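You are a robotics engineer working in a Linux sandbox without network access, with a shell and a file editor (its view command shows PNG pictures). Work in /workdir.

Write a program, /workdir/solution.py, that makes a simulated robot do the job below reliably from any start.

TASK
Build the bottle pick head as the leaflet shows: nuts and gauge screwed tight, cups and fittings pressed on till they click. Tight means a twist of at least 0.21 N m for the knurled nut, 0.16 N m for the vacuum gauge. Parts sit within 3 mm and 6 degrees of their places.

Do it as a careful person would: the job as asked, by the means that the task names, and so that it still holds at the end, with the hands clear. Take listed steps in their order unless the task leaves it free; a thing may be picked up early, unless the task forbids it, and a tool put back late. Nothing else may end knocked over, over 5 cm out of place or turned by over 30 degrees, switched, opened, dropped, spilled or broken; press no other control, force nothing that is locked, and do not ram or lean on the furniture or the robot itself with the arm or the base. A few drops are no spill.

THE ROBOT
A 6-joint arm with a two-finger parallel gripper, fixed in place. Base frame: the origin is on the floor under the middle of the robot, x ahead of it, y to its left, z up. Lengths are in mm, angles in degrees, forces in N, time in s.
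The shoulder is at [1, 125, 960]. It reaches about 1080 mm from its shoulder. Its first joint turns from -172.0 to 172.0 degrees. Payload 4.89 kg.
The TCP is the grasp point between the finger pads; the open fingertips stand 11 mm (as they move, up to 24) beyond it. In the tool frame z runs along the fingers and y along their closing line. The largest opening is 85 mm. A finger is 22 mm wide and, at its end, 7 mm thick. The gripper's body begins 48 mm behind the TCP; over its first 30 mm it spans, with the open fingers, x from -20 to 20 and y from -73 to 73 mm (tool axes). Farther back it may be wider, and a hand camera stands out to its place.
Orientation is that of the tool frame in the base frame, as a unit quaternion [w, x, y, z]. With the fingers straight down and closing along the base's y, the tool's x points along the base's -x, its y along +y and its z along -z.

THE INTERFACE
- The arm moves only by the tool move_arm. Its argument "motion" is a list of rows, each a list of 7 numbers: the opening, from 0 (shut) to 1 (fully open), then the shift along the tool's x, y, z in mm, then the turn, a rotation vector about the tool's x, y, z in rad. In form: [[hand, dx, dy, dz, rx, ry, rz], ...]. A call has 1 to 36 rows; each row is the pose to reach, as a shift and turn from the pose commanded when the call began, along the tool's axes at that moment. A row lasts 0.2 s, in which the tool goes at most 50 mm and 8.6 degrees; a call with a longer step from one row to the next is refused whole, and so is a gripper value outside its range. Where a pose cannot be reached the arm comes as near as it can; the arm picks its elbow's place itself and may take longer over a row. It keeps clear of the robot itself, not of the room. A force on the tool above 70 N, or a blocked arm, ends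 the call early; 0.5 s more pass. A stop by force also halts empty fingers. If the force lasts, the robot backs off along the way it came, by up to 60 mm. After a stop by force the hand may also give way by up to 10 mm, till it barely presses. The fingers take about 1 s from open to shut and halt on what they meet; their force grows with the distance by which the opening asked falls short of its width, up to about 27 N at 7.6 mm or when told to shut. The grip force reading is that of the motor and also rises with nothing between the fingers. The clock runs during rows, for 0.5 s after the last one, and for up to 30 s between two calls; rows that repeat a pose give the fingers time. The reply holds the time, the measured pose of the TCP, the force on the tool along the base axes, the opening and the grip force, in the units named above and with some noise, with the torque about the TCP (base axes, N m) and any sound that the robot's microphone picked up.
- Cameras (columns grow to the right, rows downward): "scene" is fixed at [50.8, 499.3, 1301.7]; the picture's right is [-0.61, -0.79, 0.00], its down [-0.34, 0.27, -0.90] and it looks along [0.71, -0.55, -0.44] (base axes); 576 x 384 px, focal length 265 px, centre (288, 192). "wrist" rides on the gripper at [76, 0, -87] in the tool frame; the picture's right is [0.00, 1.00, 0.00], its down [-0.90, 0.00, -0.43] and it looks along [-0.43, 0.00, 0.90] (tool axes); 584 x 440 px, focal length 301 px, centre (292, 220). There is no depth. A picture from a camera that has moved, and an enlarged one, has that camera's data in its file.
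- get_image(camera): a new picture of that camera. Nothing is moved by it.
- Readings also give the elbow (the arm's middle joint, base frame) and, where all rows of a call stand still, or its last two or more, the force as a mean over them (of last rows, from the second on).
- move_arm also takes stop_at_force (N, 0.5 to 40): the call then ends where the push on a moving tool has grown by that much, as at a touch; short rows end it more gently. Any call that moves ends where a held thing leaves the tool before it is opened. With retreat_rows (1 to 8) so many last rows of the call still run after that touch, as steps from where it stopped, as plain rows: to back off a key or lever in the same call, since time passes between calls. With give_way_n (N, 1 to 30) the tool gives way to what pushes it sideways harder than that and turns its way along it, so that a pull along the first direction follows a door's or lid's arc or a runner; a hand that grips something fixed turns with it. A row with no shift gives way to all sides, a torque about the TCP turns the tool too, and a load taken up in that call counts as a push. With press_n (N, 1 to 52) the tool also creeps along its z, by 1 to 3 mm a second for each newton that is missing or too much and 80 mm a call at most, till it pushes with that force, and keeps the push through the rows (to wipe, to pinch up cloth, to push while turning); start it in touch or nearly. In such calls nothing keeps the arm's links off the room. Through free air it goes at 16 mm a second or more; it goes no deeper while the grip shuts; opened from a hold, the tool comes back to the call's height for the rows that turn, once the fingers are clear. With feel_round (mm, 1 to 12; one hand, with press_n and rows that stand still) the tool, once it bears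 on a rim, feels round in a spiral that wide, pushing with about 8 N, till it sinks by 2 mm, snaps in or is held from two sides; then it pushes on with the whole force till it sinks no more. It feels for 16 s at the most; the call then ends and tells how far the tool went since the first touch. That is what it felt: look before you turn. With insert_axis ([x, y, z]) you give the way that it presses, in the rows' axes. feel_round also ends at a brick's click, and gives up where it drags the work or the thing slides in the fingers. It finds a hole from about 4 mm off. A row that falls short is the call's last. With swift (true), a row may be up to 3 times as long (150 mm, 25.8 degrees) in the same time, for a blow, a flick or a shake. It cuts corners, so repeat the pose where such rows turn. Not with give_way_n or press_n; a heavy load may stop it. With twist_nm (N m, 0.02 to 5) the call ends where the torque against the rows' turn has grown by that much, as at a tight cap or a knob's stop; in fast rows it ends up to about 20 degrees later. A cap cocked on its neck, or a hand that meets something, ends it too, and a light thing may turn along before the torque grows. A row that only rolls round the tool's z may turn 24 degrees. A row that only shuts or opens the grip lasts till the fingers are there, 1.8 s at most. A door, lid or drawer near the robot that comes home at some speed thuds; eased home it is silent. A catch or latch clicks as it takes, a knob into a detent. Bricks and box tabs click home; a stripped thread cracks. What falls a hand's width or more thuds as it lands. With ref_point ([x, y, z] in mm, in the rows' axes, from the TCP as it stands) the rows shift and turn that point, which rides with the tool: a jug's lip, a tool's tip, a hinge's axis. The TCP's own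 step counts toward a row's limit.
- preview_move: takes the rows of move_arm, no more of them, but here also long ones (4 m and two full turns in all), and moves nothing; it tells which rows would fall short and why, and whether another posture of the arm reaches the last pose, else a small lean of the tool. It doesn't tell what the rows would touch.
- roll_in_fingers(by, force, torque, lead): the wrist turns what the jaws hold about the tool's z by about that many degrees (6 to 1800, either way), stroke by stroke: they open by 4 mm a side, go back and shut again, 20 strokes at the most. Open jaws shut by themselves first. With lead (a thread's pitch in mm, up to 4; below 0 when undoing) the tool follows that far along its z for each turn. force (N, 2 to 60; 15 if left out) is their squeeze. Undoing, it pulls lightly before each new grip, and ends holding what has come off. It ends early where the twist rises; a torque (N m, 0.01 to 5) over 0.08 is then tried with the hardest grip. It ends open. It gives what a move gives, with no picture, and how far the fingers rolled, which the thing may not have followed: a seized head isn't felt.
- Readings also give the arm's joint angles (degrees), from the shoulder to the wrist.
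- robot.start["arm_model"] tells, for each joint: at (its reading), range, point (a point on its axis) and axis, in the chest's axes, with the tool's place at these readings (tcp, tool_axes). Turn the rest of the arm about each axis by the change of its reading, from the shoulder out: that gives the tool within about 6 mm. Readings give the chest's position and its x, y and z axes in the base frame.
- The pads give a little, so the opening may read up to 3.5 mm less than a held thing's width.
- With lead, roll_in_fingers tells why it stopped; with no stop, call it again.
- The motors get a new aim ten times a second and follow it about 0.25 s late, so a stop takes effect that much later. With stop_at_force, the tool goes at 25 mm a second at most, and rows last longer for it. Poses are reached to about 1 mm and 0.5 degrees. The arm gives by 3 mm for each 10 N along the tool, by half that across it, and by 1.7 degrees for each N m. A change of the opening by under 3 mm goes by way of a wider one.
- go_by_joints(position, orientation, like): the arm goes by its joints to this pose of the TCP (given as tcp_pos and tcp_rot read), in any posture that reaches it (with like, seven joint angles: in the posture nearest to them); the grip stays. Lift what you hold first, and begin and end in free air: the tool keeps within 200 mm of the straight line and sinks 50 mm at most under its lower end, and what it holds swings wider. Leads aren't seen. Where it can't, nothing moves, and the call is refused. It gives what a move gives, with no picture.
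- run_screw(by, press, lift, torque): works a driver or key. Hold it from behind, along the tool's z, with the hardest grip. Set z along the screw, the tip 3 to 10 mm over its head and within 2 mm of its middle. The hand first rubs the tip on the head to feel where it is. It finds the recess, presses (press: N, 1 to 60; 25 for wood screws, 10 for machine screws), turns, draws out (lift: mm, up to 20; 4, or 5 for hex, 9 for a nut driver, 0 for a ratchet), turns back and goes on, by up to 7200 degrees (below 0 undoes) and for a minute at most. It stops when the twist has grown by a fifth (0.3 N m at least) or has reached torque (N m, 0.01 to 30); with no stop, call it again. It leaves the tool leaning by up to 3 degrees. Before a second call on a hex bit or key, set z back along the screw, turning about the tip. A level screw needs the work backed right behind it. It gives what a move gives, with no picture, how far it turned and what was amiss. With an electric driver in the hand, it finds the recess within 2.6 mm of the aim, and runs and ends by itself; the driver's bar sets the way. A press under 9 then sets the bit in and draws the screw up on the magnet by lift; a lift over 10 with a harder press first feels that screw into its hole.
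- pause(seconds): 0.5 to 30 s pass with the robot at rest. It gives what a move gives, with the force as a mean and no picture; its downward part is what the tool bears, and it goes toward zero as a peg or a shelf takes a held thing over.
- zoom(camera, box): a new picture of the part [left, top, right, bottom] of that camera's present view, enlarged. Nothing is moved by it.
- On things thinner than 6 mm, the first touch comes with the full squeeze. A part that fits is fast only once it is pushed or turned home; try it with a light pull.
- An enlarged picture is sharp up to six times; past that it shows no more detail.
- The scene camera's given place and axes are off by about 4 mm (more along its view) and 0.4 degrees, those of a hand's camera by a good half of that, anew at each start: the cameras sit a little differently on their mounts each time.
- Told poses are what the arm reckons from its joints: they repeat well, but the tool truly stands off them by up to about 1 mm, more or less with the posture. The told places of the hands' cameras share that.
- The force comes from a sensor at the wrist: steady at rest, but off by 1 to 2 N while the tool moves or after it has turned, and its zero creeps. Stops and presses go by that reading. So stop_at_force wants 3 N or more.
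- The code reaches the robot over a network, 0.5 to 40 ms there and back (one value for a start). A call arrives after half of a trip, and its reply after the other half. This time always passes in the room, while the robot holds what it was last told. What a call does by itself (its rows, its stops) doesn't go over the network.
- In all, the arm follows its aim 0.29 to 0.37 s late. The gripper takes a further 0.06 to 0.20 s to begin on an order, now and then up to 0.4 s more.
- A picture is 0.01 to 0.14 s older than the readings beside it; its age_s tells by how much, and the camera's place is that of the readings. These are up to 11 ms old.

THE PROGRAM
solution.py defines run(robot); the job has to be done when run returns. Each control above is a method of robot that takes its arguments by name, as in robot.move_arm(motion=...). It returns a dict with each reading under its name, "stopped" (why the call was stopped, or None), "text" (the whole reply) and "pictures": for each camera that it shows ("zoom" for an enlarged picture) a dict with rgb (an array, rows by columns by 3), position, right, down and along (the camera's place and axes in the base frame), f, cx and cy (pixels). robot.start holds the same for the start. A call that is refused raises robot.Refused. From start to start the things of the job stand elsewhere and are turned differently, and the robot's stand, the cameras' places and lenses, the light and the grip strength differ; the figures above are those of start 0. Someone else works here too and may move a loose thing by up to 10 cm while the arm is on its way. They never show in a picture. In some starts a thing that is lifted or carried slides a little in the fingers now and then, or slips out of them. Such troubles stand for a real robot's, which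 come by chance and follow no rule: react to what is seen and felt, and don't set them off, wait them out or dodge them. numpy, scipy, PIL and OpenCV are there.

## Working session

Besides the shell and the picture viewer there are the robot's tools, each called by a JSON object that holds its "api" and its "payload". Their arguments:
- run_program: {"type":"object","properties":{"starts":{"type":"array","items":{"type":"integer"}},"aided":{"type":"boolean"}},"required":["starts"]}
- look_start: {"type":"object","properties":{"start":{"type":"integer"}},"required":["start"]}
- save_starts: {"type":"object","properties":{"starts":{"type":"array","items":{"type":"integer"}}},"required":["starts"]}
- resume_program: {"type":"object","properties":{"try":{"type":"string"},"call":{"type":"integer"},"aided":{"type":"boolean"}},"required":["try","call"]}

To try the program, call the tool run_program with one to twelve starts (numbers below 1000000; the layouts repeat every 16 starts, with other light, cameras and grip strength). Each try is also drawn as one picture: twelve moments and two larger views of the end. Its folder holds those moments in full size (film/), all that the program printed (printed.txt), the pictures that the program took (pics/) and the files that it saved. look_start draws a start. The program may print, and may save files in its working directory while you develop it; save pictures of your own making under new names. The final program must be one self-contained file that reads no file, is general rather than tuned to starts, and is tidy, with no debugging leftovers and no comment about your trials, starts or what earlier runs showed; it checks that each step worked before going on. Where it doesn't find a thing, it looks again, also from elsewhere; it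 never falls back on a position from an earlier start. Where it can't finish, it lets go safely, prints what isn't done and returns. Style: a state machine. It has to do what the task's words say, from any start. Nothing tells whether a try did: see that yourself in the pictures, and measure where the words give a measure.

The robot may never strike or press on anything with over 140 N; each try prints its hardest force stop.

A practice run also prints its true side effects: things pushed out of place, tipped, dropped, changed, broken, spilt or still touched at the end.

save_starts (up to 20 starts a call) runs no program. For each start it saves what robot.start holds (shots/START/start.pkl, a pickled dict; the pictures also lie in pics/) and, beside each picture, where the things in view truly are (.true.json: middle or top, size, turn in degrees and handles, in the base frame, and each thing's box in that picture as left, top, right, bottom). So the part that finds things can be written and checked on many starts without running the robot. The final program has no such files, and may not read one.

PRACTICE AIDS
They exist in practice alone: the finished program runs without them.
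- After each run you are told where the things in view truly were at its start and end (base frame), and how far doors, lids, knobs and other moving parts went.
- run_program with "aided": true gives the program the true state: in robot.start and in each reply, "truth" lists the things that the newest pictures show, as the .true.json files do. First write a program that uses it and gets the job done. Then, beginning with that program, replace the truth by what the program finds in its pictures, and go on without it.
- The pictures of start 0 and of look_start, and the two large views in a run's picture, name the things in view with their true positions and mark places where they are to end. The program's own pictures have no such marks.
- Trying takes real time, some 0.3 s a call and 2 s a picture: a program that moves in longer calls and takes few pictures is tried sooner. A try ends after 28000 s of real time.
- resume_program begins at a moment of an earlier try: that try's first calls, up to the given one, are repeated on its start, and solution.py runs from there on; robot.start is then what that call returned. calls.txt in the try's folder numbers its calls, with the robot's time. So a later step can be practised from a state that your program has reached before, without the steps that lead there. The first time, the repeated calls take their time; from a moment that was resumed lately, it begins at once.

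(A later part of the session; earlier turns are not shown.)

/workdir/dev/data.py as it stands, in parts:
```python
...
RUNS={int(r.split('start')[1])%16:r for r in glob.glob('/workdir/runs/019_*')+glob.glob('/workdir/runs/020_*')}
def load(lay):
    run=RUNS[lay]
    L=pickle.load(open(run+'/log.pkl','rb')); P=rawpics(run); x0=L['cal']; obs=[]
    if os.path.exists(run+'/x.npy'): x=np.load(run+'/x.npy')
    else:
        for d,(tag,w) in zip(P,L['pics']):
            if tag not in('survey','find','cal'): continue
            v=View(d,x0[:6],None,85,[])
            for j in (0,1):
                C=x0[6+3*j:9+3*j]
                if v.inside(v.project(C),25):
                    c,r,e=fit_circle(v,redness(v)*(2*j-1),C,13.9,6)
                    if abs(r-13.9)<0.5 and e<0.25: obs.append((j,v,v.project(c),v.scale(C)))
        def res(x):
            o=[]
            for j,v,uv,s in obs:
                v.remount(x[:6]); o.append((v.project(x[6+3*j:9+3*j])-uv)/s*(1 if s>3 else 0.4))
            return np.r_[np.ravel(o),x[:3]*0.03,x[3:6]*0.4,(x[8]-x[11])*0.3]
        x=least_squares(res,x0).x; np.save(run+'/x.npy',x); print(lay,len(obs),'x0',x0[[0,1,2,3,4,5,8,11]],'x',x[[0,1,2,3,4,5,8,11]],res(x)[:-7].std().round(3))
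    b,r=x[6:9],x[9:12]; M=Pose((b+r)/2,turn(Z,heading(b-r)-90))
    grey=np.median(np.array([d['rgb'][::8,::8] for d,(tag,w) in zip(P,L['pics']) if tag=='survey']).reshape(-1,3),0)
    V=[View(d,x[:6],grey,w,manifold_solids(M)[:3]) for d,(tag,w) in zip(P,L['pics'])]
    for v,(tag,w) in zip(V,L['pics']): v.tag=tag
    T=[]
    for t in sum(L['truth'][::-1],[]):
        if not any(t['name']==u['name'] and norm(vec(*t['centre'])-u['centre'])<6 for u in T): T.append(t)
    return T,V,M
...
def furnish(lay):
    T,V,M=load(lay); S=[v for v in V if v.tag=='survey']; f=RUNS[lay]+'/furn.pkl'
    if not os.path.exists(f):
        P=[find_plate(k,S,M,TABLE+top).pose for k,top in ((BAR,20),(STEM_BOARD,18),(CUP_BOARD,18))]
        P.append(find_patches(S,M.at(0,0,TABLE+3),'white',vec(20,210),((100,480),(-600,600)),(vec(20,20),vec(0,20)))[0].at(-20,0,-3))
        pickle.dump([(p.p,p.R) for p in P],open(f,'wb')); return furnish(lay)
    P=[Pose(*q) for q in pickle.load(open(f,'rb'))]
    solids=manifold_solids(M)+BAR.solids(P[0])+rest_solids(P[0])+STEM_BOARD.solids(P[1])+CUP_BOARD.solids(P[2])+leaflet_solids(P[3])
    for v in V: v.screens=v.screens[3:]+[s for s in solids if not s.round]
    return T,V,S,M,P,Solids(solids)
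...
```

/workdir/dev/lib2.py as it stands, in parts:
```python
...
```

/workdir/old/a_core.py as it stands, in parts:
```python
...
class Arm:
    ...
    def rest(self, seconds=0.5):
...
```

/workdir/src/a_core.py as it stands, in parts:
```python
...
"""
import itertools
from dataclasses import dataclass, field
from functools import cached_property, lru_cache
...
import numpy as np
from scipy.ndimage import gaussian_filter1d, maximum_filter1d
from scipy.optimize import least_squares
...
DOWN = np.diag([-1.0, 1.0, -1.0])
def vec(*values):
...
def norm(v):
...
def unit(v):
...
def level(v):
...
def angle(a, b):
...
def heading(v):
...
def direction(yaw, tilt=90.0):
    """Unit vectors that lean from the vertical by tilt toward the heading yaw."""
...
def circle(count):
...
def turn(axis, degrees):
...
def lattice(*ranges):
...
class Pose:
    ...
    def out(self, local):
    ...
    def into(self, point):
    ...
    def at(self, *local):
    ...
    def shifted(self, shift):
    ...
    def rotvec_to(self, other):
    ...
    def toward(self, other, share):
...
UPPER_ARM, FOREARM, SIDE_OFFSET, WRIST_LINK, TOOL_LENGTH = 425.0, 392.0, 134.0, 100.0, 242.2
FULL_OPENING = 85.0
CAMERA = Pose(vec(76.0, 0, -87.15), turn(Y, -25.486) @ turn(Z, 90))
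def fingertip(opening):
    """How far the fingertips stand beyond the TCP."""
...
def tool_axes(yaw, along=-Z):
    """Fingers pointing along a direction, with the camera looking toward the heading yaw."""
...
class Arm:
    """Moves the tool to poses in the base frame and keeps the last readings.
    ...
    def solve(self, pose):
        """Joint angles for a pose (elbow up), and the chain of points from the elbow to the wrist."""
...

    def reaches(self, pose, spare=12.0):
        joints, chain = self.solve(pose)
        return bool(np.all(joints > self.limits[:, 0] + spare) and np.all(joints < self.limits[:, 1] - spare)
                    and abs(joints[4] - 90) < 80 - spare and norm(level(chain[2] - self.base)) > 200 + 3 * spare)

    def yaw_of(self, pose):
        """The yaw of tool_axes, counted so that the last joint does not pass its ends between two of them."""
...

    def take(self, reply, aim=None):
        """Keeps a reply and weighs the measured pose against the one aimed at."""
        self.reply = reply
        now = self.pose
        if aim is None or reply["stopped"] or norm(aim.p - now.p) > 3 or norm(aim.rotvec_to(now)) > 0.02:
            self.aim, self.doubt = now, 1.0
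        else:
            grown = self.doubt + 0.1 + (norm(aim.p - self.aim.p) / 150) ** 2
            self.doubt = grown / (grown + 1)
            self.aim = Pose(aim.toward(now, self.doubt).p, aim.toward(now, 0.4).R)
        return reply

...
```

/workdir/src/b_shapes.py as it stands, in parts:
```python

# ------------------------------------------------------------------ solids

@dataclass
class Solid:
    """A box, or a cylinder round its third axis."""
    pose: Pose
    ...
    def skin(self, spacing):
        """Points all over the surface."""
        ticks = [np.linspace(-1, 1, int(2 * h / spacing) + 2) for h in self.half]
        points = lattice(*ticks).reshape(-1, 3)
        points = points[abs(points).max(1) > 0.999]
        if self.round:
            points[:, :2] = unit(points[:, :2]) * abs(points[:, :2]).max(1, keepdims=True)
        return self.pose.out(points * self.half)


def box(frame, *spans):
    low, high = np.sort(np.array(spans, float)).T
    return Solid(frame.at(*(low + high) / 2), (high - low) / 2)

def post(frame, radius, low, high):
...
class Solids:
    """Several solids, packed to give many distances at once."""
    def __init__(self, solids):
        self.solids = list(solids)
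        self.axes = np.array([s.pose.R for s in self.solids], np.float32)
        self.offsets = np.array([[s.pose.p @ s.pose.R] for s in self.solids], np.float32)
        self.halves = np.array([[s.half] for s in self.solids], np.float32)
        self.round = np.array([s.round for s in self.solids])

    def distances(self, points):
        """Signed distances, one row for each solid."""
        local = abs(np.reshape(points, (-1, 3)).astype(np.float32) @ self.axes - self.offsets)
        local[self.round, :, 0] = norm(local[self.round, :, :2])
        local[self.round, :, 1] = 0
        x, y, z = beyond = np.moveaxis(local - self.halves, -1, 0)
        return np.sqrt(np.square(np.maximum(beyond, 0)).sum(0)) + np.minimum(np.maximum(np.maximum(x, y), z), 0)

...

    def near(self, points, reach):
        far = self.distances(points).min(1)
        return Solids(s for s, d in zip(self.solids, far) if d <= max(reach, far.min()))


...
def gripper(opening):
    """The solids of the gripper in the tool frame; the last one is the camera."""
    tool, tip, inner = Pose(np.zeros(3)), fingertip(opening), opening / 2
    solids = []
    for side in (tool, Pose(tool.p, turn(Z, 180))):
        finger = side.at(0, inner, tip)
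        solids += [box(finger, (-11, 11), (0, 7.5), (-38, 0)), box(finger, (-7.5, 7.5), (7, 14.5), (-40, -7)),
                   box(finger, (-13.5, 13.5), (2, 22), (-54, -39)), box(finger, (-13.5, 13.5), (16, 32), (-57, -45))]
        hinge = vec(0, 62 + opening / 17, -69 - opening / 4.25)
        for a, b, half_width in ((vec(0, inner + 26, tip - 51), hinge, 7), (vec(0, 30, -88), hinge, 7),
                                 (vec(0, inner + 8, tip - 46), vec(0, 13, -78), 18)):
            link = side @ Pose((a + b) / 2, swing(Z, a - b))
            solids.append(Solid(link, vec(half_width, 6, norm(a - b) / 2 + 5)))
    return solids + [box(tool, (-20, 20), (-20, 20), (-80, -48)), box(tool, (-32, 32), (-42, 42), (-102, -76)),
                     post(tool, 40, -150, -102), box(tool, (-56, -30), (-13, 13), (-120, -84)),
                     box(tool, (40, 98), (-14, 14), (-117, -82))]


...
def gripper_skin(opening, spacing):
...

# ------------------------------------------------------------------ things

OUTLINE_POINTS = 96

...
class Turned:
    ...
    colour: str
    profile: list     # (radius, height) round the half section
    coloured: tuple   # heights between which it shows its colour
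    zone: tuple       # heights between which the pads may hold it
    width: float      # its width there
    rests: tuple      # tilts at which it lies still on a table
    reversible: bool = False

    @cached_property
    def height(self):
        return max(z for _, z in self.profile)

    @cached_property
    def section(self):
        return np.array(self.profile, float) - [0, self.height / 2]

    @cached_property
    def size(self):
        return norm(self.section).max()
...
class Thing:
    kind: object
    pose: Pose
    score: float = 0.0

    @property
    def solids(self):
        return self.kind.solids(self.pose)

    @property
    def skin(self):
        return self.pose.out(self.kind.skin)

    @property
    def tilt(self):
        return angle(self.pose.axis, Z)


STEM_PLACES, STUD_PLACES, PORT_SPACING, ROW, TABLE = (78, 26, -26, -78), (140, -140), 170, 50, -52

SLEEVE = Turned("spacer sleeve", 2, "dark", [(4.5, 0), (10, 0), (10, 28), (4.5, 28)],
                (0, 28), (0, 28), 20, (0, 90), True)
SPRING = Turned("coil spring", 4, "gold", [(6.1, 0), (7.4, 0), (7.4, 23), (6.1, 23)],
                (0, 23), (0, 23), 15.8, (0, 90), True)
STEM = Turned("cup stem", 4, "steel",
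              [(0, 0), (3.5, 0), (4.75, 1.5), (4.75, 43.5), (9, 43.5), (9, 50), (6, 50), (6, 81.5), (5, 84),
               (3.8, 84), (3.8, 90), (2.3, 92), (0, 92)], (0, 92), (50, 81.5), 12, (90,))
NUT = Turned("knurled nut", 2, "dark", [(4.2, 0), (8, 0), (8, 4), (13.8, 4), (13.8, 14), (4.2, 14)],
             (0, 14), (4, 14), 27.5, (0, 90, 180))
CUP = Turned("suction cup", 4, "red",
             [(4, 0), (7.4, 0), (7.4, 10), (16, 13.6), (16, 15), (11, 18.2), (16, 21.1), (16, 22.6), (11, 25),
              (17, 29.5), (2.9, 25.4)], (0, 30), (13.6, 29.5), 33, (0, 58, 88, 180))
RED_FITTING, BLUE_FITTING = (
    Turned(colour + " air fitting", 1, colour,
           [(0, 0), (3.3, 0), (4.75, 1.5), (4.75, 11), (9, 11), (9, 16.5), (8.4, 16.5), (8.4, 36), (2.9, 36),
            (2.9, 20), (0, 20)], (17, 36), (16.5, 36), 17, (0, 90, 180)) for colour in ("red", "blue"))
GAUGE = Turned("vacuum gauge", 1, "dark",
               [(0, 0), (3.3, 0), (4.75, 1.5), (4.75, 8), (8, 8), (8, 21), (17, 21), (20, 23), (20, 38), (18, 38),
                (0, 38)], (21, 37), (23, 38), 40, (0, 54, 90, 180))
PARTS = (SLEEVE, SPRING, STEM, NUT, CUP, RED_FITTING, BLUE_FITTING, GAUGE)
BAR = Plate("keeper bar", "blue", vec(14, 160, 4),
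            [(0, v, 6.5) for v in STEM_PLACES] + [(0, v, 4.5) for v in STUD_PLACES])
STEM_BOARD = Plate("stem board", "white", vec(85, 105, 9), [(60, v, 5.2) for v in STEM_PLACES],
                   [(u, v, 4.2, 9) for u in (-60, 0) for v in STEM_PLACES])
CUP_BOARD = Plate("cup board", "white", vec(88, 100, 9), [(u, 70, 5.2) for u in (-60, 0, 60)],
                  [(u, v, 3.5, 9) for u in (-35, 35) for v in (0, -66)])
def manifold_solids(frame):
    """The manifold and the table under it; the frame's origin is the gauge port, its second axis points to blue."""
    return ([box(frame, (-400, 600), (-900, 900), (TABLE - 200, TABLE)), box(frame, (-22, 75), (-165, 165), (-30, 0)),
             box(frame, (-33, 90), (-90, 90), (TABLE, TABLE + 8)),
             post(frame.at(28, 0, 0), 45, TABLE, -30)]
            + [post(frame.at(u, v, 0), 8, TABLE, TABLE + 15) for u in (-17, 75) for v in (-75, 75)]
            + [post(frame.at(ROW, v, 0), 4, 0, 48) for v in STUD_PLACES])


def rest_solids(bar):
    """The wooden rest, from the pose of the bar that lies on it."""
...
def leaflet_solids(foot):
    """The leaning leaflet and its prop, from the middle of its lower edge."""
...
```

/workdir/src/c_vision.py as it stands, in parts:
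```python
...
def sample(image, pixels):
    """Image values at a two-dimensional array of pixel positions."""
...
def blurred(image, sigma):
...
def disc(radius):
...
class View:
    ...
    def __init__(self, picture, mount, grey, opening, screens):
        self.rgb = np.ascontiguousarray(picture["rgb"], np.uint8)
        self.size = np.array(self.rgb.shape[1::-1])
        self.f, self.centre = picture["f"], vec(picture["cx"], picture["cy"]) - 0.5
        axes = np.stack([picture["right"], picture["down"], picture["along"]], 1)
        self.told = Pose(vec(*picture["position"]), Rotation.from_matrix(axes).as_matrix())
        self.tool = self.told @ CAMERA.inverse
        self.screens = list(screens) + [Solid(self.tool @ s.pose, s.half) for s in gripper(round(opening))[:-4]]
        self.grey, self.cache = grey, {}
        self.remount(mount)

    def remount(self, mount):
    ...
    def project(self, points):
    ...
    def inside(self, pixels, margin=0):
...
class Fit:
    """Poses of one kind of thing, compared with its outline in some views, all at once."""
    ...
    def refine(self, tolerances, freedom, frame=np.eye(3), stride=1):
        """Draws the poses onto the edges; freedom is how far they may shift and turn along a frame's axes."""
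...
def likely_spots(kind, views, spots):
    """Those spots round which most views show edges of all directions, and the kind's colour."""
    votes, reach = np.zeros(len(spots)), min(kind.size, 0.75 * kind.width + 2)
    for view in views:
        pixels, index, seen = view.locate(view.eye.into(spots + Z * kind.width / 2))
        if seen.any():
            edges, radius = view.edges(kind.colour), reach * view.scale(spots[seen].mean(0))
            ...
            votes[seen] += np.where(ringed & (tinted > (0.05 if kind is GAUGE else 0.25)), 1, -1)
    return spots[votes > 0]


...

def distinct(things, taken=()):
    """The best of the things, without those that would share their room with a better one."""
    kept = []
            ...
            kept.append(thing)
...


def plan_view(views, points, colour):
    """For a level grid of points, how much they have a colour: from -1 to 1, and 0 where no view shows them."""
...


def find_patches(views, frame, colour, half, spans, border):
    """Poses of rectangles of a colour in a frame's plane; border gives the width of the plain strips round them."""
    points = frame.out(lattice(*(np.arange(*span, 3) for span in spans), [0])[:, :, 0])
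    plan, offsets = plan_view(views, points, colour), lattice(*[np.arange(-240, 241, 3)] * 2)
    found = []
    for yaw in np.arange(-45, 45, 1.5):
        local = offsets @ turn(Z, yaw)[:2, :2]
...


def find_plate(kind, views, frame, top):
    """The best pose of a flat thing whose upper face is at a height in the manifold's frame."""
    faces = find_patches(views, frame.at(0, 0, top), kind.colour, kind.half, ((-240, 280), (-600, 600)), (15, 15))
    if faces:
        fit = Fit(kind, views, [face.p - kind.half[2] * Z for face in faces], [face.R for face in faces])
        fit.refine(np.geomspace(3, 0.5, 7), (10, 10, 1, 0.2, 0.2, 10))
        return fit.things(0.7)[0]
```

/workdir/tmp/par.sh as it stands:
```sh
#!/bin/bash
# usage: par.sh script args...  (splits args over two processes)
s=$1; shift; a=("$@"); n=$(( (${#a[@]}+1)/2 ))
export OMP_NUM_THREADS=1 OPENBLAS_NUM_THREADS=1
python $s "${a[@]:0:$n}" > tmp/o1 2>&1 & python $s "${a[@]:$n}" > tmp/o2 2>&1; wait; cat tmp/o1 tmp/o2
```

```bash
cd /workdir && python - <<'E'
s=open('src/c_vision.py').read()
s=s.replace('''    return spots[votes > 0]
''','''    spots = spots[votes > 0]
    return spots[np.unique(np.floor(spots / (kind.size / 4.5)), axis=0, return_index=True)[1]]
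''')
s=s.replace("gripper(round(opening))[:-4]","gripper(round(opening))[:-4]")
a=s.index('def distinct'); b=s.index('def plan_view')
s=s[:a]+'''def overlap(thing, other):
    apart = norm(other.pose.p - thing.pose.p)
    if apart > other.kind.size + thing.kind.size:
        return False
    return apart < 9 or Solids(other.solids).gap(thing.pose.out(0.7 * thing.kind.skin[::3])).min() < -0.5


def distinct(things, taken=()):
    """The best of the things, without those that would share their room with a better one."""
    kept = []
    for thing in sorted(things, key=lambda thing: -thing.score):
        if not any(overlap(thing, other) for other in [*taken, *kept]):
            kept.append(thing)
    return kept


'''+s[b:]
s=s.replace("def find_patches(views, frame, colour, half, spans, border):","def find_patches(views, frame, colour, half, span, border, yaws=45):")
s=s.replace("lattice(*(np.arange(*span, 3) for span in spans), [0])","lattice(np.arange(*span, 3), np.arange(-600, 600, 3), [0])").replace("np.arange(-45, 45, 1.5)","np.arange(-yaws, yaws, 1.5)")
a=s.index('def find_plate')
s=s[:a]+'''def find_plate(kind, views, frame, top):
    """The best poses of a flat thing whose upper face is at about a height in the manifold's frame."""
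    yaws, freedom = (90, (10, 10, 4, 5, 5, 10)) if kind is BAR else (45, (10, 10, 1, 0.1, 0.1, 10))
    faces = find_patches(views, frame.at(0, 0, top), kind.colour, kind.half, (-240, 280), (15, 15), yaws)
    if not faces:
        return []
    fit = Fit(kind, views, [face.p - kind.half[2] * Z for face in faces], [face.R for face in faces])
    fit.refine(np.geomspace(3, 0.5, 7), freedom)
    return fit.things(0.6)[:1]


def find_leaflet(views, frame):
    """The middle of the leaflet's lower edge, as a list of one pose or none."""
    strips = find_patches(views, frame.at(0, 0, TABLE), "white", vec(20, 210), (100, 480), (20, vec(0, 20)))
    return [strip.at(-20, 0, 0) for strip in strips[:1]]


def find_rings(views, centre):
    """The blue and the red ring round the manifold's ports, if both lie at about the height of a point."""
    ticks = np.arange(-450, 450, 1.5)
    points, offsets = centre + lattice(ticks, ticks, [0])[:, :, 0], lattice(*[np.arange(-13, 14) * 1.5] * 2)
    best, radius = np.zeros((2,) + points.shape[:2]), norm(offsets)
    for view in views:
        (r, _, b), pixels = cv2.split(blurred(view.rgb, 0.7) + 8), view.project(points)
        redness, contrasts = sample((r - b) / (r + b), pixels), []
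        for spoke, beside in itertools.product(circle(6), (6, 17.5)):
            on, off = ((unit(offsets) @ spoke[:2] > 0.8) & (abs(radius - middle) < 1.6) for middle in (11.8, beside))
            contrasts.append(cv2.filter2D(redness, -1, on / on.sum() - off / off.sum()))
        best = np.maximum(best, np.array([-np.max(contrasts, 0), np.min(contrasts, 0)]) * view.inside(pixels, 12))
    rings = np.array([points.reshape(-1, 3)[match.argmax()] for match in best])
    spacing, eye = norm(rings[0] - rings[1]), views[0].eye.p
    if best.max((1, 2)).min() > 0.12 and abs(spacing - PORT_SPACING) < 25:
        return eye + (rings - eye) * PORT_SPACING / spacing
    return None


def ring_pixel(view, centre, red):
    """The pixel of the middle of a ring that lies near a point, or None if it isn't clearly seen."""
    r, _, b = cv2.split(blurred(view.rgb, 1.0))
    spokes, radius = circle(72), RING_RADIUS
    design = np.c_[spokes[:, :2], np.ones(len(spokes))]
    for reach in (9, 2, 0.8):
        radii = np.arange(radius - reach, radius + reach, 0.03)
        values = sample(r - b if red else b - r, view.project(centre + spokes[:, None] * radii[:, None]))
        edge = radii[gaussian_filter1d(values, 6, axis=1, order=1, mode="nearest").argmin(1)]
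        fit = least_squares(lambda x: design @ x - edge, [0, 0, radius], loss="soft_l1", f_scale=0.05)
        centre, radius = centre + vec(*fit.x[:2], 0), fit.x[2]
    clear = abs(radius - RING_RADIUS) < 0.8 and np.median(abs(fit.fun)) < 0.15
    return view.project(centre) if clear else None


def adjust(sightings, rings):
    """The camera's offset on its mount and the rings' places that best explain where the rings were seen."""
    def errors(x):
        mount, places = x[:6], x[6:].reshape(2, 3)
        misses = []
        for view, ring, pixel in sightings:
            view.remount(mount)
            misses += list((view.project(places[ring]) - pixel) / view.f * 180)
        return np.r_[misses, mount[:3] * 0.04, mount[3:] * 0.4, np.diff(places[:, 2]), 0.01 * (places - rings).ravel()]

    x = least_squares(errors, np.r_[np.zeros(6), rings.ravel()], loss="soft_l1", f_scale=0.3).x
    return x[:6], x[6:].reshape(2, 3)
'''
open('src/c_vision.py','w').write(s)
s=open('src/b_shapes.py').read()
s=s.replace("STEM_PLACES, STUD_PLACES, PORT_SPACING, ROW, TABLE = (78, 26, -26, -78), (140, -140), 170, 50, -52","""# The manifold's frame has its origin at the gauge port; u points to the row of seats and v to the blue port.
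STEM_PLACES, STUD_PLACES, ROW, TABLE = (78, 26, -26, -78), (140, -140), 50, -52
PORT_SPACING, RING_RADIUS, RING_HEIGHT = 170, 13.9, 0.4""")
s=s.replace('''"""The manifold and the table under it; the frame's origin is the gauge port, its second axis points to blue."""
    return ([box(frame, (-400, 600), (-900, 900), (TABLE - 200, TABLE)), box(frame, (-22, 75), (-165, 165), (-30, 0)),
             box(frame, (-33, 90), (-90, 90), (TABLE, TABLE + 8)),
''','''return ([box(frame, (-22, 75), (-165, 165), (-30, 0)), box(frame, (-33, 90), (-90, 90), (TABLE, TABLE + 8)),
''')
s=s.replace("post(tool, 40, -150, -102)","post(tool, 42, -200, -102)")
s=s.replace('''        return self.pose.out(points * self.half)
''','''        return self.pose.out(points * self.half)

    @cached_property
    def fine_skin(self):
        return self.skin(5)
''')
s=s.replace('''    @property
    def solids(self):
        return self.kind.solids''','''    @cached_property
    def solids(self):
        return self.kind.solids''')
s=s.replace("    score: float = 0.0\n","    score: float = 0.0\n")
open('src/b_shapes.py','w').write(s)
s=open('src/a_core.py').read()
s=s.replace("from scipy.ndimage import gaussian_filter1d, maximum_filter1d","from scipy.ndimage import gaussian_filter1d, maximum_filter1d")
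s=s.replace("import itertools\n","import enum\nimport itertools\n")
open('src/a_core.py','w').write(s)
E
cat > src/d_bench.py <<'E'


# --------------------------------------------------------------- the bench

@dataclass(eq=False)
class Seat:
    """A place to which a part is lowered."""
    kind: object
    pose: Pose           # of the part when it is let go
    depth: float = 0.0   # how far it sinks after it could first touch
    push: float = 0.0    # the force that sets it
    clicks: bool = False
    thread: tuple = ()   # length, pitch and the twist to tighten it with
    filled: bool = False
    tight: bool = False
    tries: int = 0

    @property
    def done(self):
        return self.filled and (self.tight or not self.thread)

    @property
    def part(self):
        return Thing(self.kind, self.pose.shifted(-Z * self.thread[0]) if self.tight else self.pose)


def leaflet_steps(frame):
    """The seats on the manifold, in the leaflet's order."""
    def seats(kind, u, places, bottom, *how, **more):
        return [Seat(kind, frame.at(u, v, bottom + kind.height / 2), *how, **more) for v in places]

    return (seats(SLEEVE, ROW, STUD_PLACES, 0, 47.5, 5)
            + seats(SPRING, ROW, STEM_PLACES, -3.2, 4, 5)
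            + seats(STEM, ROW, STEM_PLACES, -22.5, 44, 5)
            + seats(BAR, ROW, [0], 28, 42, 7)
            + seats(NUT, ROW, STUD_PLACES, 43, 4.5, 5, thread=(7, 1.25, 0.32))
            + seats(CUP, ROW, STEM_PLACES, 61, 9, 12, clicks=True)
            + seats(RED_FITTING, 0, [-PORT_SPACING / 2], -11, 11, 18, clicks=True)
            + seats(BLUE_FITTING, 0, [PORT_SPACING / 2], -11, 11, 18, clicks=True)
            + seats(GAUGE, 0, [0], -4, 4, 6, thread=(4, 1.0, 0.25)))


class Bench:
    """What is known of the things on the bench."""

    def __init__(self, frame):
        self.frame, self.seats = frame, leaflet_steps(frame)
        self.table = box(frame, (-400, 600), (-900, 900), (TABLE - 200, TABLE))
        self.furniture = {"manifold": manifold_solids(frame)}
        self.loose, self.stem_holes = [], []

    @property
    def fitted(self):
        return [seat.part for seat in self.seats if seat.filled]

    def wanted(self, kind):
        return sum(seat.kind is kind and not seat.filled for seat in self.seats)

    def missing(self, kind):
        return self.wanted(kind) - sum(thing.kind is kind for thing in self.loose)

    def solids(self, without=()):
        """The table, then everything on it."""
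        things = self.fitted + [thing for thing in self.loose if thing not in without]
        return sum([*self.furniture.values(), *(thing.solids for thing in things)], [self.table])

    def screens(self, without=()):
        """The solids that hide things: the flat ones."""
        return [solid for solid in self.solids(without) if not solid.round]

    def spots(self):
        """Points all over the surfaces on which a part may rest."""
        solids, levels = Solids(self.screens()), [TABLE, TABLE + 8, TABLE + 19, 0, 36]
        spots = self.frame.out(lattice(levels, np.arange(-220, 400, 4), np.arange(-660, 660, 4))[..., [1, 2, 0]])
        spots = np.vstack([layer[solids.gap(layer) < 2.5] for layer in spots])
        return spots[solids.gap(spots + 7 * Z) > 4]

    def terrain(self, margin):
        """A function that gives, for points, the height of the highest thing within a margin round them."""
        def cells(points):
            return tuple(np.clip(self.frame.into(points)[:, :2] / 3 + [200, 300], 0, [399, 599]).astype(int).T)

        skin = np.vstack([solid.fine_skin for solid in self.solids()[1:]])
        heights = np.full((400, 600), self.frame.p[2] + TABLE, np.float32)
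        np.maximum.at(heights, cells(skin), skin[:, 2].astype(np.float32))
        heights = cv2.dilate(heights, disc(margin / 3 + 1))
        return lambda points: heights[cells(points)]
E
cat > src/e_plan.py <<'E'


# ------------------------------------------------------------- the planner

MOST_LEAN, LEAST_GAP, ROOMY_GAP = 62.0, 1.4, 5.0
OPENING_MARGINS = ((13, 0.0), (7, 2.0))


@dataclass(eq=False)
class Hold:
    """How a part sits in the fingers: its pose in the tool frame, and how poor a grip that is."""
    kind: object
    pose: Pose
    cost: float = 0.0

    @property
    def slant(self):
        return angle(self.pose.axis, -Z)

    @cached_property
    def skin(self):
        return self.pose.out(self.kind.skin)

    @cached_property
    def width(self):
        return round(np.ptp(self.skin[:, 1]) if abs(self.pose.axis[1]) > 0.7 else self.kind.width)

    @cached_property
    def reach(self):
        """How far the tool backs off to be clear of the part."""
        return fingertip(self.width) - self.skin[:, 2].min() + 10


@dataclass
class Stance:
    """A pose of the tool at which it takes or leaves a part, and the opening that it has room for there."""
    pose: Pose
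    hold: Hold
    cost: float
    opening: int = 0

    @property
    def before(self):
        return self.pose.at(0, 0, -self.hold.reach)


@lru_cache(None)
def holds_of(kind):
    """The sound ways to hold a kind of part."""
    tip = fingertip(kind.width)
    if kind is BAR:
        return [Hold(kind, Pose(vec(x, 0, tip - depth), turn(Y, slant) @ DOWN @ turn(Z, 90)),
                     0.25 * abs(x) + (8 - depth) / 2 + 0.2 * abs(slant))
                for x in (0, -12, 12, -24, 24) for depth in (8, 5, 2) for slant in (0, -15, 15)]
    zone = np.arange(*kind.zone, 0.5) - kind.height / 2
    hand, holds = Solids(gripper(round(kind.width))), []
    for slant, x, depth in itertools.product(range(-165, 181, 15), range(-12, 13, 4), (1, 3, 5, 7, 10, 13, 16)):
        pose = Pose(vec(x, 0, tip - depth), turn(Y, slant) @ DOWN).at(0, 0, -zone.mean())
        line = pose.p + zone[:, None] * pose.axis
        held = 0.5 * np.sum((abs(line[:, 0]) < 10) & (line[:, 2] < tip))
        margin = np.minimum(11 - abs(line[:, 0]), tip - line[:, 2]).max()
        gaps = hand.distances(pose.out(kind.skin)).min(1) if held >= 6 and margin >= 4 else None
        if gaps is not None and gaps.min() > -1.2 and np.sort(gaps)[2] > 3:
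            cost = 0.4 * max(min(np.ptp(zone), 16) - held, 0) + 0.5 * max(9 - margin, 0) + 0.1 * abs(x)
            holds.append(Hold(kind, pose, cost + 0.05 * depth + (gaps.min() < -0.3)))
    if kind is not STEM:
        tip, radius = fingertip(kind.height), kind.width / 2
        holds += [Hold(kind, Pose(vec(0, 0, tip - min(radius - 3, 9)), turn(Y, 90 + roll) @ turn(X, 90)), 8)
                  for roll in (0,)]
    return holds


def upright_axes(axis, across):
    """Axes with the third along an axis and the second as near to a direction as can be."""
    first = unit(np.cross(across, axis))
    return np.stack([first, np.cross(axis, first), axis], 1)


def cheapest(stances, extra):
    """The stance whose cost is least once a further cost, which takes long to work out, is added."""
    best = None
    for stance in sorted(stances, key=lambda stance: stance.cost):
        if best and stance.cost > best.cost - 0.3:
            break
        stance.cost += extra(stance)
        if stance.cost < (best.cost if best else np.inf):
            best = stance
    return best


class Planner:
    """Chooses poses and ways for the tool that the arm reaches without touching anything."""

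    def __init__(self, arm, bench):
        self.arm, self.bench = arm, bench
        self.failed = []

    def stances(self, holds, poses):
        """The tool's poses that go with some holds and some poses of the part."""
        for hold in holds:
            inverse = hold.pose.inverse
            for pose in poses:
                lean = np.degrees(np.arccos(min(1, max(-1, -pose.R[2] @ inverse.axis))))
                if lean < MOST_LEAN:
                    yield Stance(pose @ inverse, hold, hold.cost + lean / 25 + (lean / 48) ** 6)

    def room(self, stance, solids):
        """What it costs to come to a stance and work the fingers there; sets the stance's opening."""
        pose, width, before = stance.pose, stance.hold.width, stance.before
        gap = solids.gap(pose.out(gripper_skin(width, 4))).min()
        if gap < LEAST_GAP or not all(self.arm.reaches(q) for q in (pose, before, pose.shifted(60 * Z))):
            return np.inf
        if solids.gap(self.arm.links(pose)).min() < LINK_RADIUS:
            return np.inf
        best = np.inf
        for margin, price in OPENING_MARGINS:
            least, skin = gap, gripper_skin(width + margin, 4)
            for q in (pose, pose.toward(before, 0.5), before, before.shifted(25 * Z), before.shifted(60 * Z)):
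                least = min(least, solids.gap(q.out(skin)).min()) if least >= LEAST_GAP and price < best else -1
            cost = price + 0.5 * max(ROOMY_GAP - least, 0) ** 2
            if least >= LEAST_GAP and cost < best:
                best, stance.opening = cost, width + margin
        tried = sum(norm(q.p - pose.p) < 20 and norm(q.rotvec_to(pose)) < 0.45 for q in self.failed)
        return best + 6 * tried + (self.arm.solve(pose)[0][5] / 160) ** 2

    def around(self, point, without):
        return Solids(self.bench.solids(without)).near(point + vec(0, 60, 200)[:, None] * Z, 230)

    def setting(self, hold, seat, without=()):
        """The best stance from which to leave a held part on a seat."""
        yaws = (0, 180) if hold.kind is BAR else range(0, 360, 15)
        rolls = (0, 180) if abs(seat.pose.axis[2]) < 0.99 else (0,)
        poses = [Pose(seat.pose.p, turn(Z, yaw) @ seat.pose.R @ turn(Z, roll)) for yaw in yaws for roll in rolls]
        solids = self.around(seat.pose.p, without)
        return cheapest(self.stances([hold], poses), lambda stance: self.room(stance, solids))

    def grasp(self, thing, seats, without=()):
        """The best stance from which to take a thing to one of some seats, and that seat."""
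        @lru_cache(None)
        def onward(hold):
            for rank, seat in enumerate(seats):
                setting = (not seat.depth or hold.slant < 50) and self.setting(hold, seat, [thing, *without])
                if setting:
                    return setting.cost - hold.cost + rank, seat
            return np.inf, None

        def extra(stance):
            cost = self.room(stance, solids)
            return cost + onward(stance.hold)[0] if cost < np.inf else cost

        axis, solids = thing.pose.axis, self.around(thing.pose.p, [thing, *without])
        axes = upright_axes(axis, np.cross(Z, axis) if abs(axis[2]) < 0.99 else self.bench.frame.R[:, 1])
        axes, step = (thing.pose.R, 180) if thing.kind is BAR else (axes, 15)
        poses = [Pose(thing.pose.p, axes @ turn(Z, roll)) for roll in range(0, 360, step)]
        if thing.kind.reversible and thing.kind is not BAR:
            poses += [Pose(pose.p, pose.R @ DOWN) for pose in poses]
        best = cheapest(self.stances(holds_of(thing.kind), poses), extra)
        return best and (best, onward(best.hold)[1])

    def berths(self, thing, tilt):
        """Seats on free places of the table, near a thing, where it can rest at a tilt."""
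        bench, kind = self.bench, thing.kind
        solids = Solids(bench.solids([thing])[1:])
        if kind is STEM and tilt == 0:
            return [hole for hole in bench.stem_holes if solids.gap(hole.pose.p - 10 * Z) > 12]
        spots = bench.frame.out(lattice(np.arange(-150, 200, 10), np.arange(-500, 500, 10), [TABLE]).reshape(-1, 3))
        free, radius = solids.gap(spots + 15 * Z) - kind.size, norm(level(spots - self.arm.base))
        cost = norm(spots - thing.pose.p) + 25 * np.maximum(50 - free, 0) + 4 * np.maximum(abs(radius - 620) - 130, 0)
        axes, seats = bench.frame.R @ turn(Y, tilt), []
        for _ in range(3):
            spot = spots[cost.argmin()]
            cost[norm(spots - spot) < 80] = np.inf
            seats.append(Seat(kind, Pose(spot - (kind.skin @ axes[2]).min() * Z, axes)))
        return seats

    def vantage(self, target, yaw, slope, distance, off=20):
        """A pose from which the camera sees a target at a slope to the vertical, off the fingers' line."""
        axes = tool_axes(yaw, direction(yaw, 180 - slope + off))
        return Pose(target - distance * direction(yaw, 180 - slope) - axes @ CAMERA.p, axes)

    def vantages(self, thing, count, without):
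        """Poses near the present one that show a thing from different sides."""
        centre, terrain = thing.pose.p, self.bench.terrain(15)
        solids = Solids(s for s in self.around(centre, without).solids if norm(level(s.pose.p - centre)) > 3)
        marks, choices = thing.skin[::len(thing.skin) // 11] + 2 * Z, []
        for yaw, slope in itertools.product(range(0, 360, 30), (15, 32, 48)):
            for distance in (230, 290, 350):
                pose = self.vantage(centre, heading(self.bench.frame.R[:, 0]) + yaw, slope, distance)
                if self.arm.reaches(pose) and self.rise(pose, gripper_skin(85, 8), terrain) < -20:
                    sight = unit(pose.out(CAMERA.p) - centre)
                    hidden = (solids.gap(marks + np.arange(3, 130, 4)[:, None, None] * sight).min(0) < 0).mean()
                    choices.append((pose, sight, 12 * hidden + abs(slope - 32) / 16 + distance / 60))
                    break
        chosen, yaw = [], self.arm.yaw_of(self.arm.aim)
        for _ in range(min(count, len(choices))):
            costs = [cost + abs(self.arm.yaw_of(pose) - yaw) / 120
                     + sum(max(40 - angle(sight, other), 0) / 3 for _, other, _ in chosen)
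                     for pose, sight, cost in choices]
            chosen.append(choices.pop(int(np.argmin(costs))))
            yaw = self.arm.yaw_of(chosen[-1][0])
        return [pose for pose, _, _ in chosen]

    def rise(self, pose, skin, terrain):
        """How far a pose must be raised for a skin on the tool, and the arm's links, to be above the terrain."""
        underside = self.arm.links(pose)[:, None] + LINK_RADIUS * (np.vstack([0.7 * circle(9), 0.25 * circle(3)]) - Z)
        points = np.vstack([pose.out(skin), *underside])
        return (terrain(points) - points[:, 2]).max()

    def route(self, goal, skin, step, margin, floor):
        """Poses that go up, across to a goal with a margin over everything and a floor, and down."""
        start, bare = self.arm.aim, self.bench.terrain(margin)
        across = [start] + self.arm.sweep(goal, step)
        rises = [self.rise(q, skin, lambda points: np.maximum(bare(points) + margin, floor)) for q in across]
        heights = maximum_filter1d(np.maximum(rises, 0), 3) + [q.p[2] for q in across]
        heights = np.minimum(np.maximum.accumulate(heights), np.maximum.accumulate(heights[::-1])[::-1])
        apart = abs(np.subtract.outer(*[np.arange(len(heights))] * 2))
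        across = [Pose(vec(*q.p[:2], z), q.R) for q, z in zip(across, (heights - 0.7 * step * apart).max(1))]
        return across[:1] * 2 * bool(across[0].p[2] > start.p[2]) + across[1:] + [across[-1], goal]
E
python - <<'E'
s=open('/workdir/src/a_core.py').read()
s=s.replace("FULL_OPENING = 85.0","FULL_OPENING, LINK_RADIUS = 85.0, 70.0")
s=s.replace('''    def reaches(self''','''    def links(self, pose):
        """Points along the forearm's end and the wrist."""
        elbow, *chain = self.solve(pose)[1]
        chain = [0.3 * elbow + 0.7 * chain[0], *chain]
        return np.vstack([np.linspace(a, b, 3) for a, b in zip(chain, chain[1:])])

    def reaches(self''')
s=s.replace('''    def take(self''','''    def sweep(self, goal, step):
        """Poses on a straight line to a goal, along which the wrist turns the way that its joints allow."""
        start, yaws = self.aim, (self.yaw_of(self.aim), self.yaw_of(goal))
        turns = np.hypot(yaws[1] - yaws[0], angle(start.axis, goal.axis))
        count = int(max(norm(goal.p - start.p) / step, turns / 7)) + 1
        return [Pose(start.p + share * (goal.p - start.p),
                     tool_axes(np.interp(share, (0, 1), yaws), start.axis + share * (goal.axis - start.axis)))
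                for share in np.arange(1, count + 1) / count]

    def take(self''')
open('/workdir/src/a_core.py','w').write(s)
E
cat > dev/world.py <<'E'
exec(open('/workdir/dev/data.py').read())
def world(lay):
    run=RUNS[lay]; x=np.load(run+'/x.npy'); b,r=x[6:9],x[9:12]; M=Pose((b+r)/2-.4*Z,turn(Z,heading(b-r)-90))
    P=[Pose(*q) for q in pickle.load(open(run+'/furn.pkl','rb'))]
    class R: start=pickle.load(open('/workdir/shots/%d/start.pkl'%lay,'rb'))
    arm=Arm(R); B=Bench(M)
    B.furniture.update(rest=rest_solids(P[0]),sb=STEM_BOARD.solids(P[1]),cb=CUP_BOARD.solids(P[2]),lf=leaflet_solids(P[3]))
    F=[Thing(PARTS[k],Pose(p,R),s) for k,p,R,s in pickle.load(open(run+'/found.pkl','rb'))]
    B.loose=[Thing(BAR,P[0])]+sum([[t for t in F if t.kind is k][:k.count] for k in PARTS],[])
    return arm,B,Planner(arm,B)
E
python - <<'E'
s=open('/workdir/dev/data.py').read()
s=s.replace("manifold_solids(M)[:3]","[Bench(M).table]+manifold_solids(M)[:2]").replace("solids=manifold_solids(M)+","solids=[Bench(M).table]+manifold_solids(M)+").replace("TABLE+top).pose","TABLE+top)[0].pose")
open('/workdir/dev/data.py','w').write(s)
E
time tmp/par.sh tmp/t8.py 0 1 2 3 4 5 6 7 8 10 11 12 13 15 | grep -E "^L|spring|gauge|rror" | cut -c1-130
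```

```text
L 0 [0.5 3.3 1.2 0.2 2.  1.8 1.3 1.5 6.1]
   spring 0.65(1.2,0/0) 0.62(1.1,0/0) 0.61(1.3,0/0) 0.59(1.4,0/0) 0.26?[83,-81,-36]77
   gauge 0.56?[192,-42,-33]0 0.14?[75,-132,20]95
L 1 [0.5 3.4 1.2 0.1 2.8 2.1 1.5 1.8 5.5]
   spring 0.65(1.6,0/0) 0.62(1.5,0/0) 0.58(1.1,1/0) 0.53(2.1,2/0) 0.22?[79,86,-36]94
   gauge 0.53?[174,36,-33]1 0.12?[74,143,19]96
L 2 [0.5 3.  1.1 0.1 1.9 1.4 1.  1.3 5.3]
   spring 0.61(1.7,0/0) 0.54(1.9,2/0) 0.50(2.4,1/0) 0.41(1.9,91/90) 0.22?[78,-62,-37]93
   gauge 0.46?[140,-20,-34]0 0.12?[43,164,-33]90
TypeError: arange: scalar arguments expected instead of a tuple.
L 7 [0.5 3.6 1.3 0.2 2.4 1.6 1.4 1.9 7.9]
   spring 0.74(1.3,0/0) 0.66(1.4,0/0) 0.53(1.7,0/0) 0.39(2.3,1/0) 0.24?[79,42,-36]95
   gauge 0.51?[-51,-24,-33]0 0.16?[75,-128,19]96
L 8 [0.4 3.1 1.1 0.1 2.2 1.4 1.  1.4 5.7]
   spring 0.64(1.2,2/0) 0.62(0.9,0/0) 0.59(1.3,1/0) 0.47(2.4,89/90) 0.25?[79,-59,-37]95
   gauge 0.59?[-106,-339,-33]0 0.15?[75,-127,20]95
L 10 [0.4 2.8 1.  0.1 2.3 1.5 1.  1.1 7.4]
   spring 0.71(2.3,1/0) 0.63(1.9,0/0) 0.57(1.9,0/0) 0.50(2.7,1/0) 0.25?[78,62,-37]84
   gauge 0.60?[-140,-293,-32]1 0.15?[74,132,20]96
TypeError: arange: scalar arguments expected instead of a tuple.
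real	1m3.986s
user	2m3.083s
sys	0m2.707s
```

```bash
cd /workdir && cat > tmp/t13.py <<'E'
exec(open('dev/world.py').read())
def desc(g): return 'c%.1f l%d s%d o%d'%(g.cost,angle(g.pose.axis,-Z),g.hold.slant,g.opening-g.hold.width)
for lay in map(int,sys.argv[1:]):
    arm,B,pl=world(lay); print('L',lay,end=' '); tt=time.time()
    for seat in B.seats:
        t=[t for t in B.loose if t.kind is seat.kind][0]; t0=time.time()
        g=pl.grasp(t,[seat]); how=''
        if not g:
            for tilt in t.kind.rests if t.kind is not BAR else ():
                g=pl.grasp(t,pl.berths(t,tilt)); how='park%d'%tilt
                if g: break
        if not g or g[0].cost>4.5 or how or t.tilt>20: print('|',t.kind.name.split()[-1],B.frame.into(t.pose.p).round().astype(int).tolist(),int(t.tilt),how,desc(g[0]) if g else 'NONE','%.0fs'%(time.time()-t0),end=' ')
        B.loose.remove(t); seat.filled=True; seat.tight=bool(seat.thread)
    print('T%.0f'%(time.time()-tt),flush=True)
E
time tmp/par.sh tmp/t13.py 0 2
```

```text
Still running in the background as job /tmp/bash_jobs.1000/6785fb76e029 (pid 3610).
```

```bash
cd /workdir && kill -- -$(cat /tmp/bash_jobs.1000/6785fb76e029/pid); cat tmp/o1 tmp/o2; sed -i "s/P.append(find_patches.*/P.append(find_leaflet(S,M)[0])/" dev/data.py; cat > tmp/t14.py <<'E'
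exec(open('dev/world.py').read())
arm,B,pl=world(0)
for k in PARTS:
    t0=time.time(); H=holds_of(k); h=min([h for h in H if h.slant<1],key=lambda h:h.cost); print(k.name,len(H),round(time.time()-t0,1),h.pose.p,h.cost,sorted({round(h.slant) for h in H}))
    seat=[s for s in B.seats if s.kind is k][0]; t0=time.time(); s=pl.setting(h,seat); print('   ',s and s.cost,time.time()-t0)
print(len(gripper_skin(20,4)),len(pl.around(seat.pose.p,[]).solids))
E
timeout 200 python tmp/t14.py
```

```text
L 0 | spring [164, 381, -39] 0  c4.6 l29 s29 o13 109s | bar [-137, 39, -36] 0  c5.0 l0 s0 o13 1s | nut [-163, 58, -42] 36  c1.9 l6 s29 o13 8s | cup [27, -433, -38] 57  c4.0 l27 s29 o13 16s T213
spacer sleeve 893 0.2 [ 0.    0.   21.13] 0.15000000000000002 [0, 15, 30, 45, 60, 75, 90, 105, 120, 135, 150, 165, 180]
    0.15585572132559547 0.13604235649108887
coil spring 885 0.3 [ 0.    0.   19.28] 0.25 [0, 15, 30, 45, 60, 75, 90, 105, 120, 135, 150, 165, 180]
    2.143340465667996 2.2415778636932373
cup stem 513 0.5 [ 0.    0.   43.09] 0.05 [0, 15, 30, 45, 60, 75, 90, 105, 120, 135, 150]
    0.05222485867632747 0.07436227798461914
knurled nut 697 0.1 [ 0.    0.   20.68] 0.25 [0, 15, 30, 45, 60, 75, 90, 105, 120, 135, 150, 165, 180]
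    0.2558557213255954 0.07047867774963379
suction cup 769 0.2 [ 0.    0.   20.03] 1.5 [0, 15, 30, 45, 60, 75, 90, 105, 120, 135, 150, 165, 180]
    1.5022248586763274 0.060024261474609375
red air fitting 853 0.2 [ 0.    0.   25.49] 0.35000000000000003 [0, 15, 30, 45, 60, 75, 90, 105, 120, 135, 150, 165, 180]
    0.35136587137846603 0.045799970626831055
blue air fitting 853 0.2 [ 0.    0.   25.49] 0.35000000000000003 [0, 15, 30, 45, 60, 75, 90, 105, 120, 135, 150, 165, 180]
    0.35293830362666045 0.061080217361450195
vacuum gauge 709 0.2 [ 0.    0.   26.85] 0.35000000000000003 [0, 15, 30, 45, 60, 75, 90, 105, 120, 135, 150, 165, 180]
    0.35008751225545 0.04366254806518555
3786 30
```

```bash
cd /workdir && python - <<'E'
s=open('src/b_shapes.py').read()
a=s.index('    def distances'); b=s.index('    def gap')
s=s[:a]+'''    def distances(self, points, which=slice(None)):
        """Signed distances, one row for each solid."""
        local = abs(self.axes[which] @ np.reshape(points, (-1, 3)).T.astype(np.float32) - self.offsets[which])
        round_ = self.round[which]
        local[round_, 0] = np.sqrt(np.square(local[round_, :2]).sum(1))
        local[round_, 1] = 0
        beyond = local - self.halves[which]
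        return np.sqrt(np.square(np.maximum(beyond, 0)).sum(1)) + np.minimum(beyond.max(1), 0)

'''+s[b:]
s=s.replace("[s.pose.R for s in self.solids]","[s.pose.R.T for s in self.solids]").replace("np.array([[s.pose.p @ s.pose.R] for s in self.solids], np.float32)","np.array([s.pose.p @ s.pose.R for s in self.solids], np.float32)[..., None]").replace("np.array([[s.half] for s in self.solids], np.float32)","np.array([s.half for s in self.solids], np.float32)[..., None]")
s=s.replace('''    def near(self''','''    def gripper_gap(self, poses, opening):
        """The gripper's least distance from the solids at some poses; exact between LEAST_GAP and ROOMY_GAP."""
        patches, radii = gripper_patches(opening)
        rough = self.distances([pose.out(patches[:, 0]) for pose in poses]).reshape(-1, len(poses), len(radii))
        close = rough - radii < ROOMY_GAP
        if rough.min() < LEAST_GAP or not close.any():
            return rough.min()
        points = [pose.out(patches[which].reshape(-1, 3)) for pose, which in zip(poses, close.any(0))]
        return self.distances(np.vstack(points), close.any((1, 2))).min()

    def near(self''')
s=s.replace('''# ------------------------------------------------------------------ solids
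''','''# ------------------------------------------------------------------ solids

LEAST_GAP, ROOMY_GAP = 1.4, 5.0

''')
s=s.replace('''

# ------------------------------------------------------------------ things''','''

@lru_cache(None)
def gripper_patches(opening):
    """The gripper's skin cut into small patches, each with its middle point first, and their radii."""
    patches = [gripper_skin(opening, 4)]
    for _ in range(7):
        patches = [half for p in patches for half in np.array_split(p[p[:, np.ptp(p, axis=0).argmax()].argsort()], 2)]
    patches = np.array([np.resize(p[norm(p - p.mean(0)).argsort()], patches[0].shape) for p in patches])
    return patches, norm(patches - patches[:, :1]).max(1)


# ------------------------------------------------------------------ things''')
open('src/b_shapes.py','w').write(s)
s=open('src/e_plan.py').read()
s=s.replace("MOST_LEAN, LEAST_GAP, ROOMY_GAP = 62.0, 1.4, 5.0","MOST_LEAN, MOST_SLANT = 62.0, 50.0").replace("hold.slant < 50","hold.slant < MOST_SLANT")
a=s.index('        gap = solids.gap(pose.out(gripper_skin(width'); b=s.index('        tried = ')
s=s[:a]+'''        way = (pose, pose.at(0, 0, -stance.hold.reach / 2), before, before.shifted(25 * Z), before.shifted(60 * Z))
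        shut, best = solids.gripper_gap([pose], width), np.inf
        for margin, price in OPENING_MARGINS:
            if shut >= LEAST_GAP and price < best and self.arm.reaches(pose):
                gap = min(shut, solids.gripper_gap(way, width + margin))
                cost = price + 0.5 * max(ROOMY_GAP - gap, 0) ** 2
                if gap >= LEAST_GAP and cost < best:
                    best, stance.opening = cost, width + margin
        if (best == np.inf or solids.gap(self.arm.links(pose)).min() < LINK_RADIUS
                or not all(map(self.arm.reaches, (before, way[-1], pose.shifted(60 * Z))))):
            return np.inf
'''+s[b:]
s=s.replace('''    best = None
    for stance in sorted(stances, key=lambda stance: stance.cost):
        if best and stance.cost > best.cost - 0.3:
            break
''','''    best, slack = None, 0.0
    for stance in sorted(stances, key=lambda stance: stance.cost):
        slack += 0.006 * bool(best)
        if best and stance.cost > best.cost - slack:
            break
''')
s=s.replace('''    def setting(self, hold, seat, without=()):''','''    def setting(self, hold, seat, solids=None):''').replace('''        solids = self.around(seat.pose.p, without)
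''','''        solids = solids or self.around(seat.pose.p)
''').replace("def around(self, point, without):","def around(self, point, without=()):")
s=s.replace('''            for rank, seat in enumerate(seats):
                setting = (not seat.depth or hold.slant < MOST_SLANT) and self.setting(hold, seat, [thing, *without])
''','''            for rank, (seat, there) in enumerate(zip(seats, surroundings)):
                setting = (not seat.depth or hold.slant < MOST_SLANT) and self.setting(hold, seat, there)
''').replace('''        axis, solids = thing.pose.axis, self.around(thing.pose.p, [thing, *without])
''','''        solids, *surroundings = (self.around(place.pose.p, [thing, *without]) for place in (thing, *seats))
        axis = thing.pose.axis
''')
s=s.replace('''        best = cheapest(self.stances(holds_of(thing.kind), poses), extra)''','''        holds = [hold for hold in holds_of(thing.kind) if hold.slant < MOST_SLANT or not all(s.depth for s in seats)]
        best = cheapest(self.stances(holds, poses), extra)''').replace("(not seat.depth or hold.slant < MOST_SLANT) and ","")
open('src/e_plan.py','w').write(s)
E
timeout 100 python tmp/t14.py | grep "^   " | tr '\n' ' '; timeout 200 tmp/par.sh tmp/t8.py 3 5 6 11 12 13 | grep -E "^L|spring|rror|sleeve|nut" | cut -c1-130;  time timeout 300 tmp/par.sh tmp/t13.py 0 2
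```

```text
    0.15585572132559547 0.026418447494506836     2.143340465667996 0.04624176025390625     0.05222485867632747 0.019742727279663086     0.2558557213255954 0.01939558982849121     1.5022248586763274 0.01254725456237793     0.35136587137846603 0.019876956939697266     0.35293830362666045 0.00396728515625     0.35008751225545 0.02008819580078125 L 3 [0.2 3.  1.3 0.2 2.4 1.7 1.1 1.4 9.4]
   sleeve 0.77(1.0,0/0) 0.70(0.9,0/0) 0.37?[-12,-157,-42]86
   spring 0.71(1.3,0/0) 0.65(1.2,0/0) 0.57(1.0,3/0) 0.42(0.6,3/0) 0.23?[79,-61,-37]95
   nut 0.66(0.5,1/0) 0.64?[113,-15,-45]1 0.16?[77,143,-37]97
L 5 [0.1 2.8 1.  0.1 1.8 1.3 1.  1.1 5.4]
   sleeve 0.78(1.8,0/0) 0.71(2.0,0/0) 0.36?[77,131,-42]87
   spring 0.67(2.0,0/0) 0.66(1.9,0/0) 0.65(2.1,0/0) 0.58(2.2,2/0) 0.23?[82,81,-37]100
   nut 0.79?[-71,90,-46]0 0.73(2.1,0/0)
L 6 [0.3 2.9 1.1 0.1 1.9 1.5 1.1 1.4 5.6]
   sleeve 0.85(0.9,0/0) 0.68(0.9,0/0) 0.26?[76,105,-43]93
   spring 0.69(1.1,0/0) 0.67(1.1,0/0) 0.63(1.5,0/0) 0.48(1.6,1/0) 0.21?[78,56,-37]84
   nut 0.79(0.8,0/0) 0.69?[66,462,-45]3 0.18?[-10,-157,-38]98
L 11 [0.2 4.7 1.7 0.4 3.7 2.1 1.1 1.3 5.4]
   sleeve 0.80(1.4,0/0) 0.75(1.4,0/0) 0.24?[76,-104,-43]90
   spring 0.64(1.4,2/0) 0.61(1.7,1/0) 0.61(1.4,1/0) 0.58(1.7,0/0) 0.25?[78,-62,-37]84
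   nut 0.75(1.4,1/0) 0.69?[145,377,-45]2 0.26?[81,98,-38]81
L 12 [0.1 2.8 1.  0.1 1.9 1.2 0.9 1.1 4.8]
   sleeve 0.67(1.2,1/0) 0.64(0.9,1/0) 0.29?[73,-102,-43]96
   spring 0.67(1.1,1/0) 0.64(1.6,0/0) 0.57(1.6,2/0) 0.48(1.6,2/0) 0.25?[78,-63,-37]84
   nut 0.80(0.8,0/0) 0.76?[-162,-50,-45]0
L 13 [0.3 3.4 1.2 0.1 2.4 1.7 1.2 1.4 8. ]
   sleeve 0.86(1.5,0/0) 0.81(1.6,0/0) 0.22?[72,-101,-42]94
   spring 0.70(1.7,0/0) 0.69(1.4,1/0) 0.69(1.3,0/0) 0.63(1.3,1/0) 0.26?[78,-61,-38]84
   nut 0.71?[69,480,-45]1 0.60(1.0,3/0)
L 0 | spring [164, 381, -39] 0  c5.4 l29 s29 o13 1s | bar [-137, 39, -36] 0  c5.0 l0 s0 o13 0s | nut [-163, 58, -42] 36  c1.9 l6 s29 o13 0s | cup [27, -433, -38] 57  c4.0 l27 s29 o13 1s T8
L 2 | spring [169, 305, -40] 2  c4.7 l15 s14 o13 1s | spring [-125, 173, -45] 91 park90 c11.5 l1 s90 o13 3s | nut [-71, 58, -39] 89 park90 c1.4 l0 s90 o13 2s | cup [82, -441, -37] 179 park88 c12.1 l44 s135 o13 6s | fitting [-68, -22, -43] 89  c17.3 l44 s45 o13 0s T16
real	0m16.416s
user	0m23.934s
sys	0m0.599s
```

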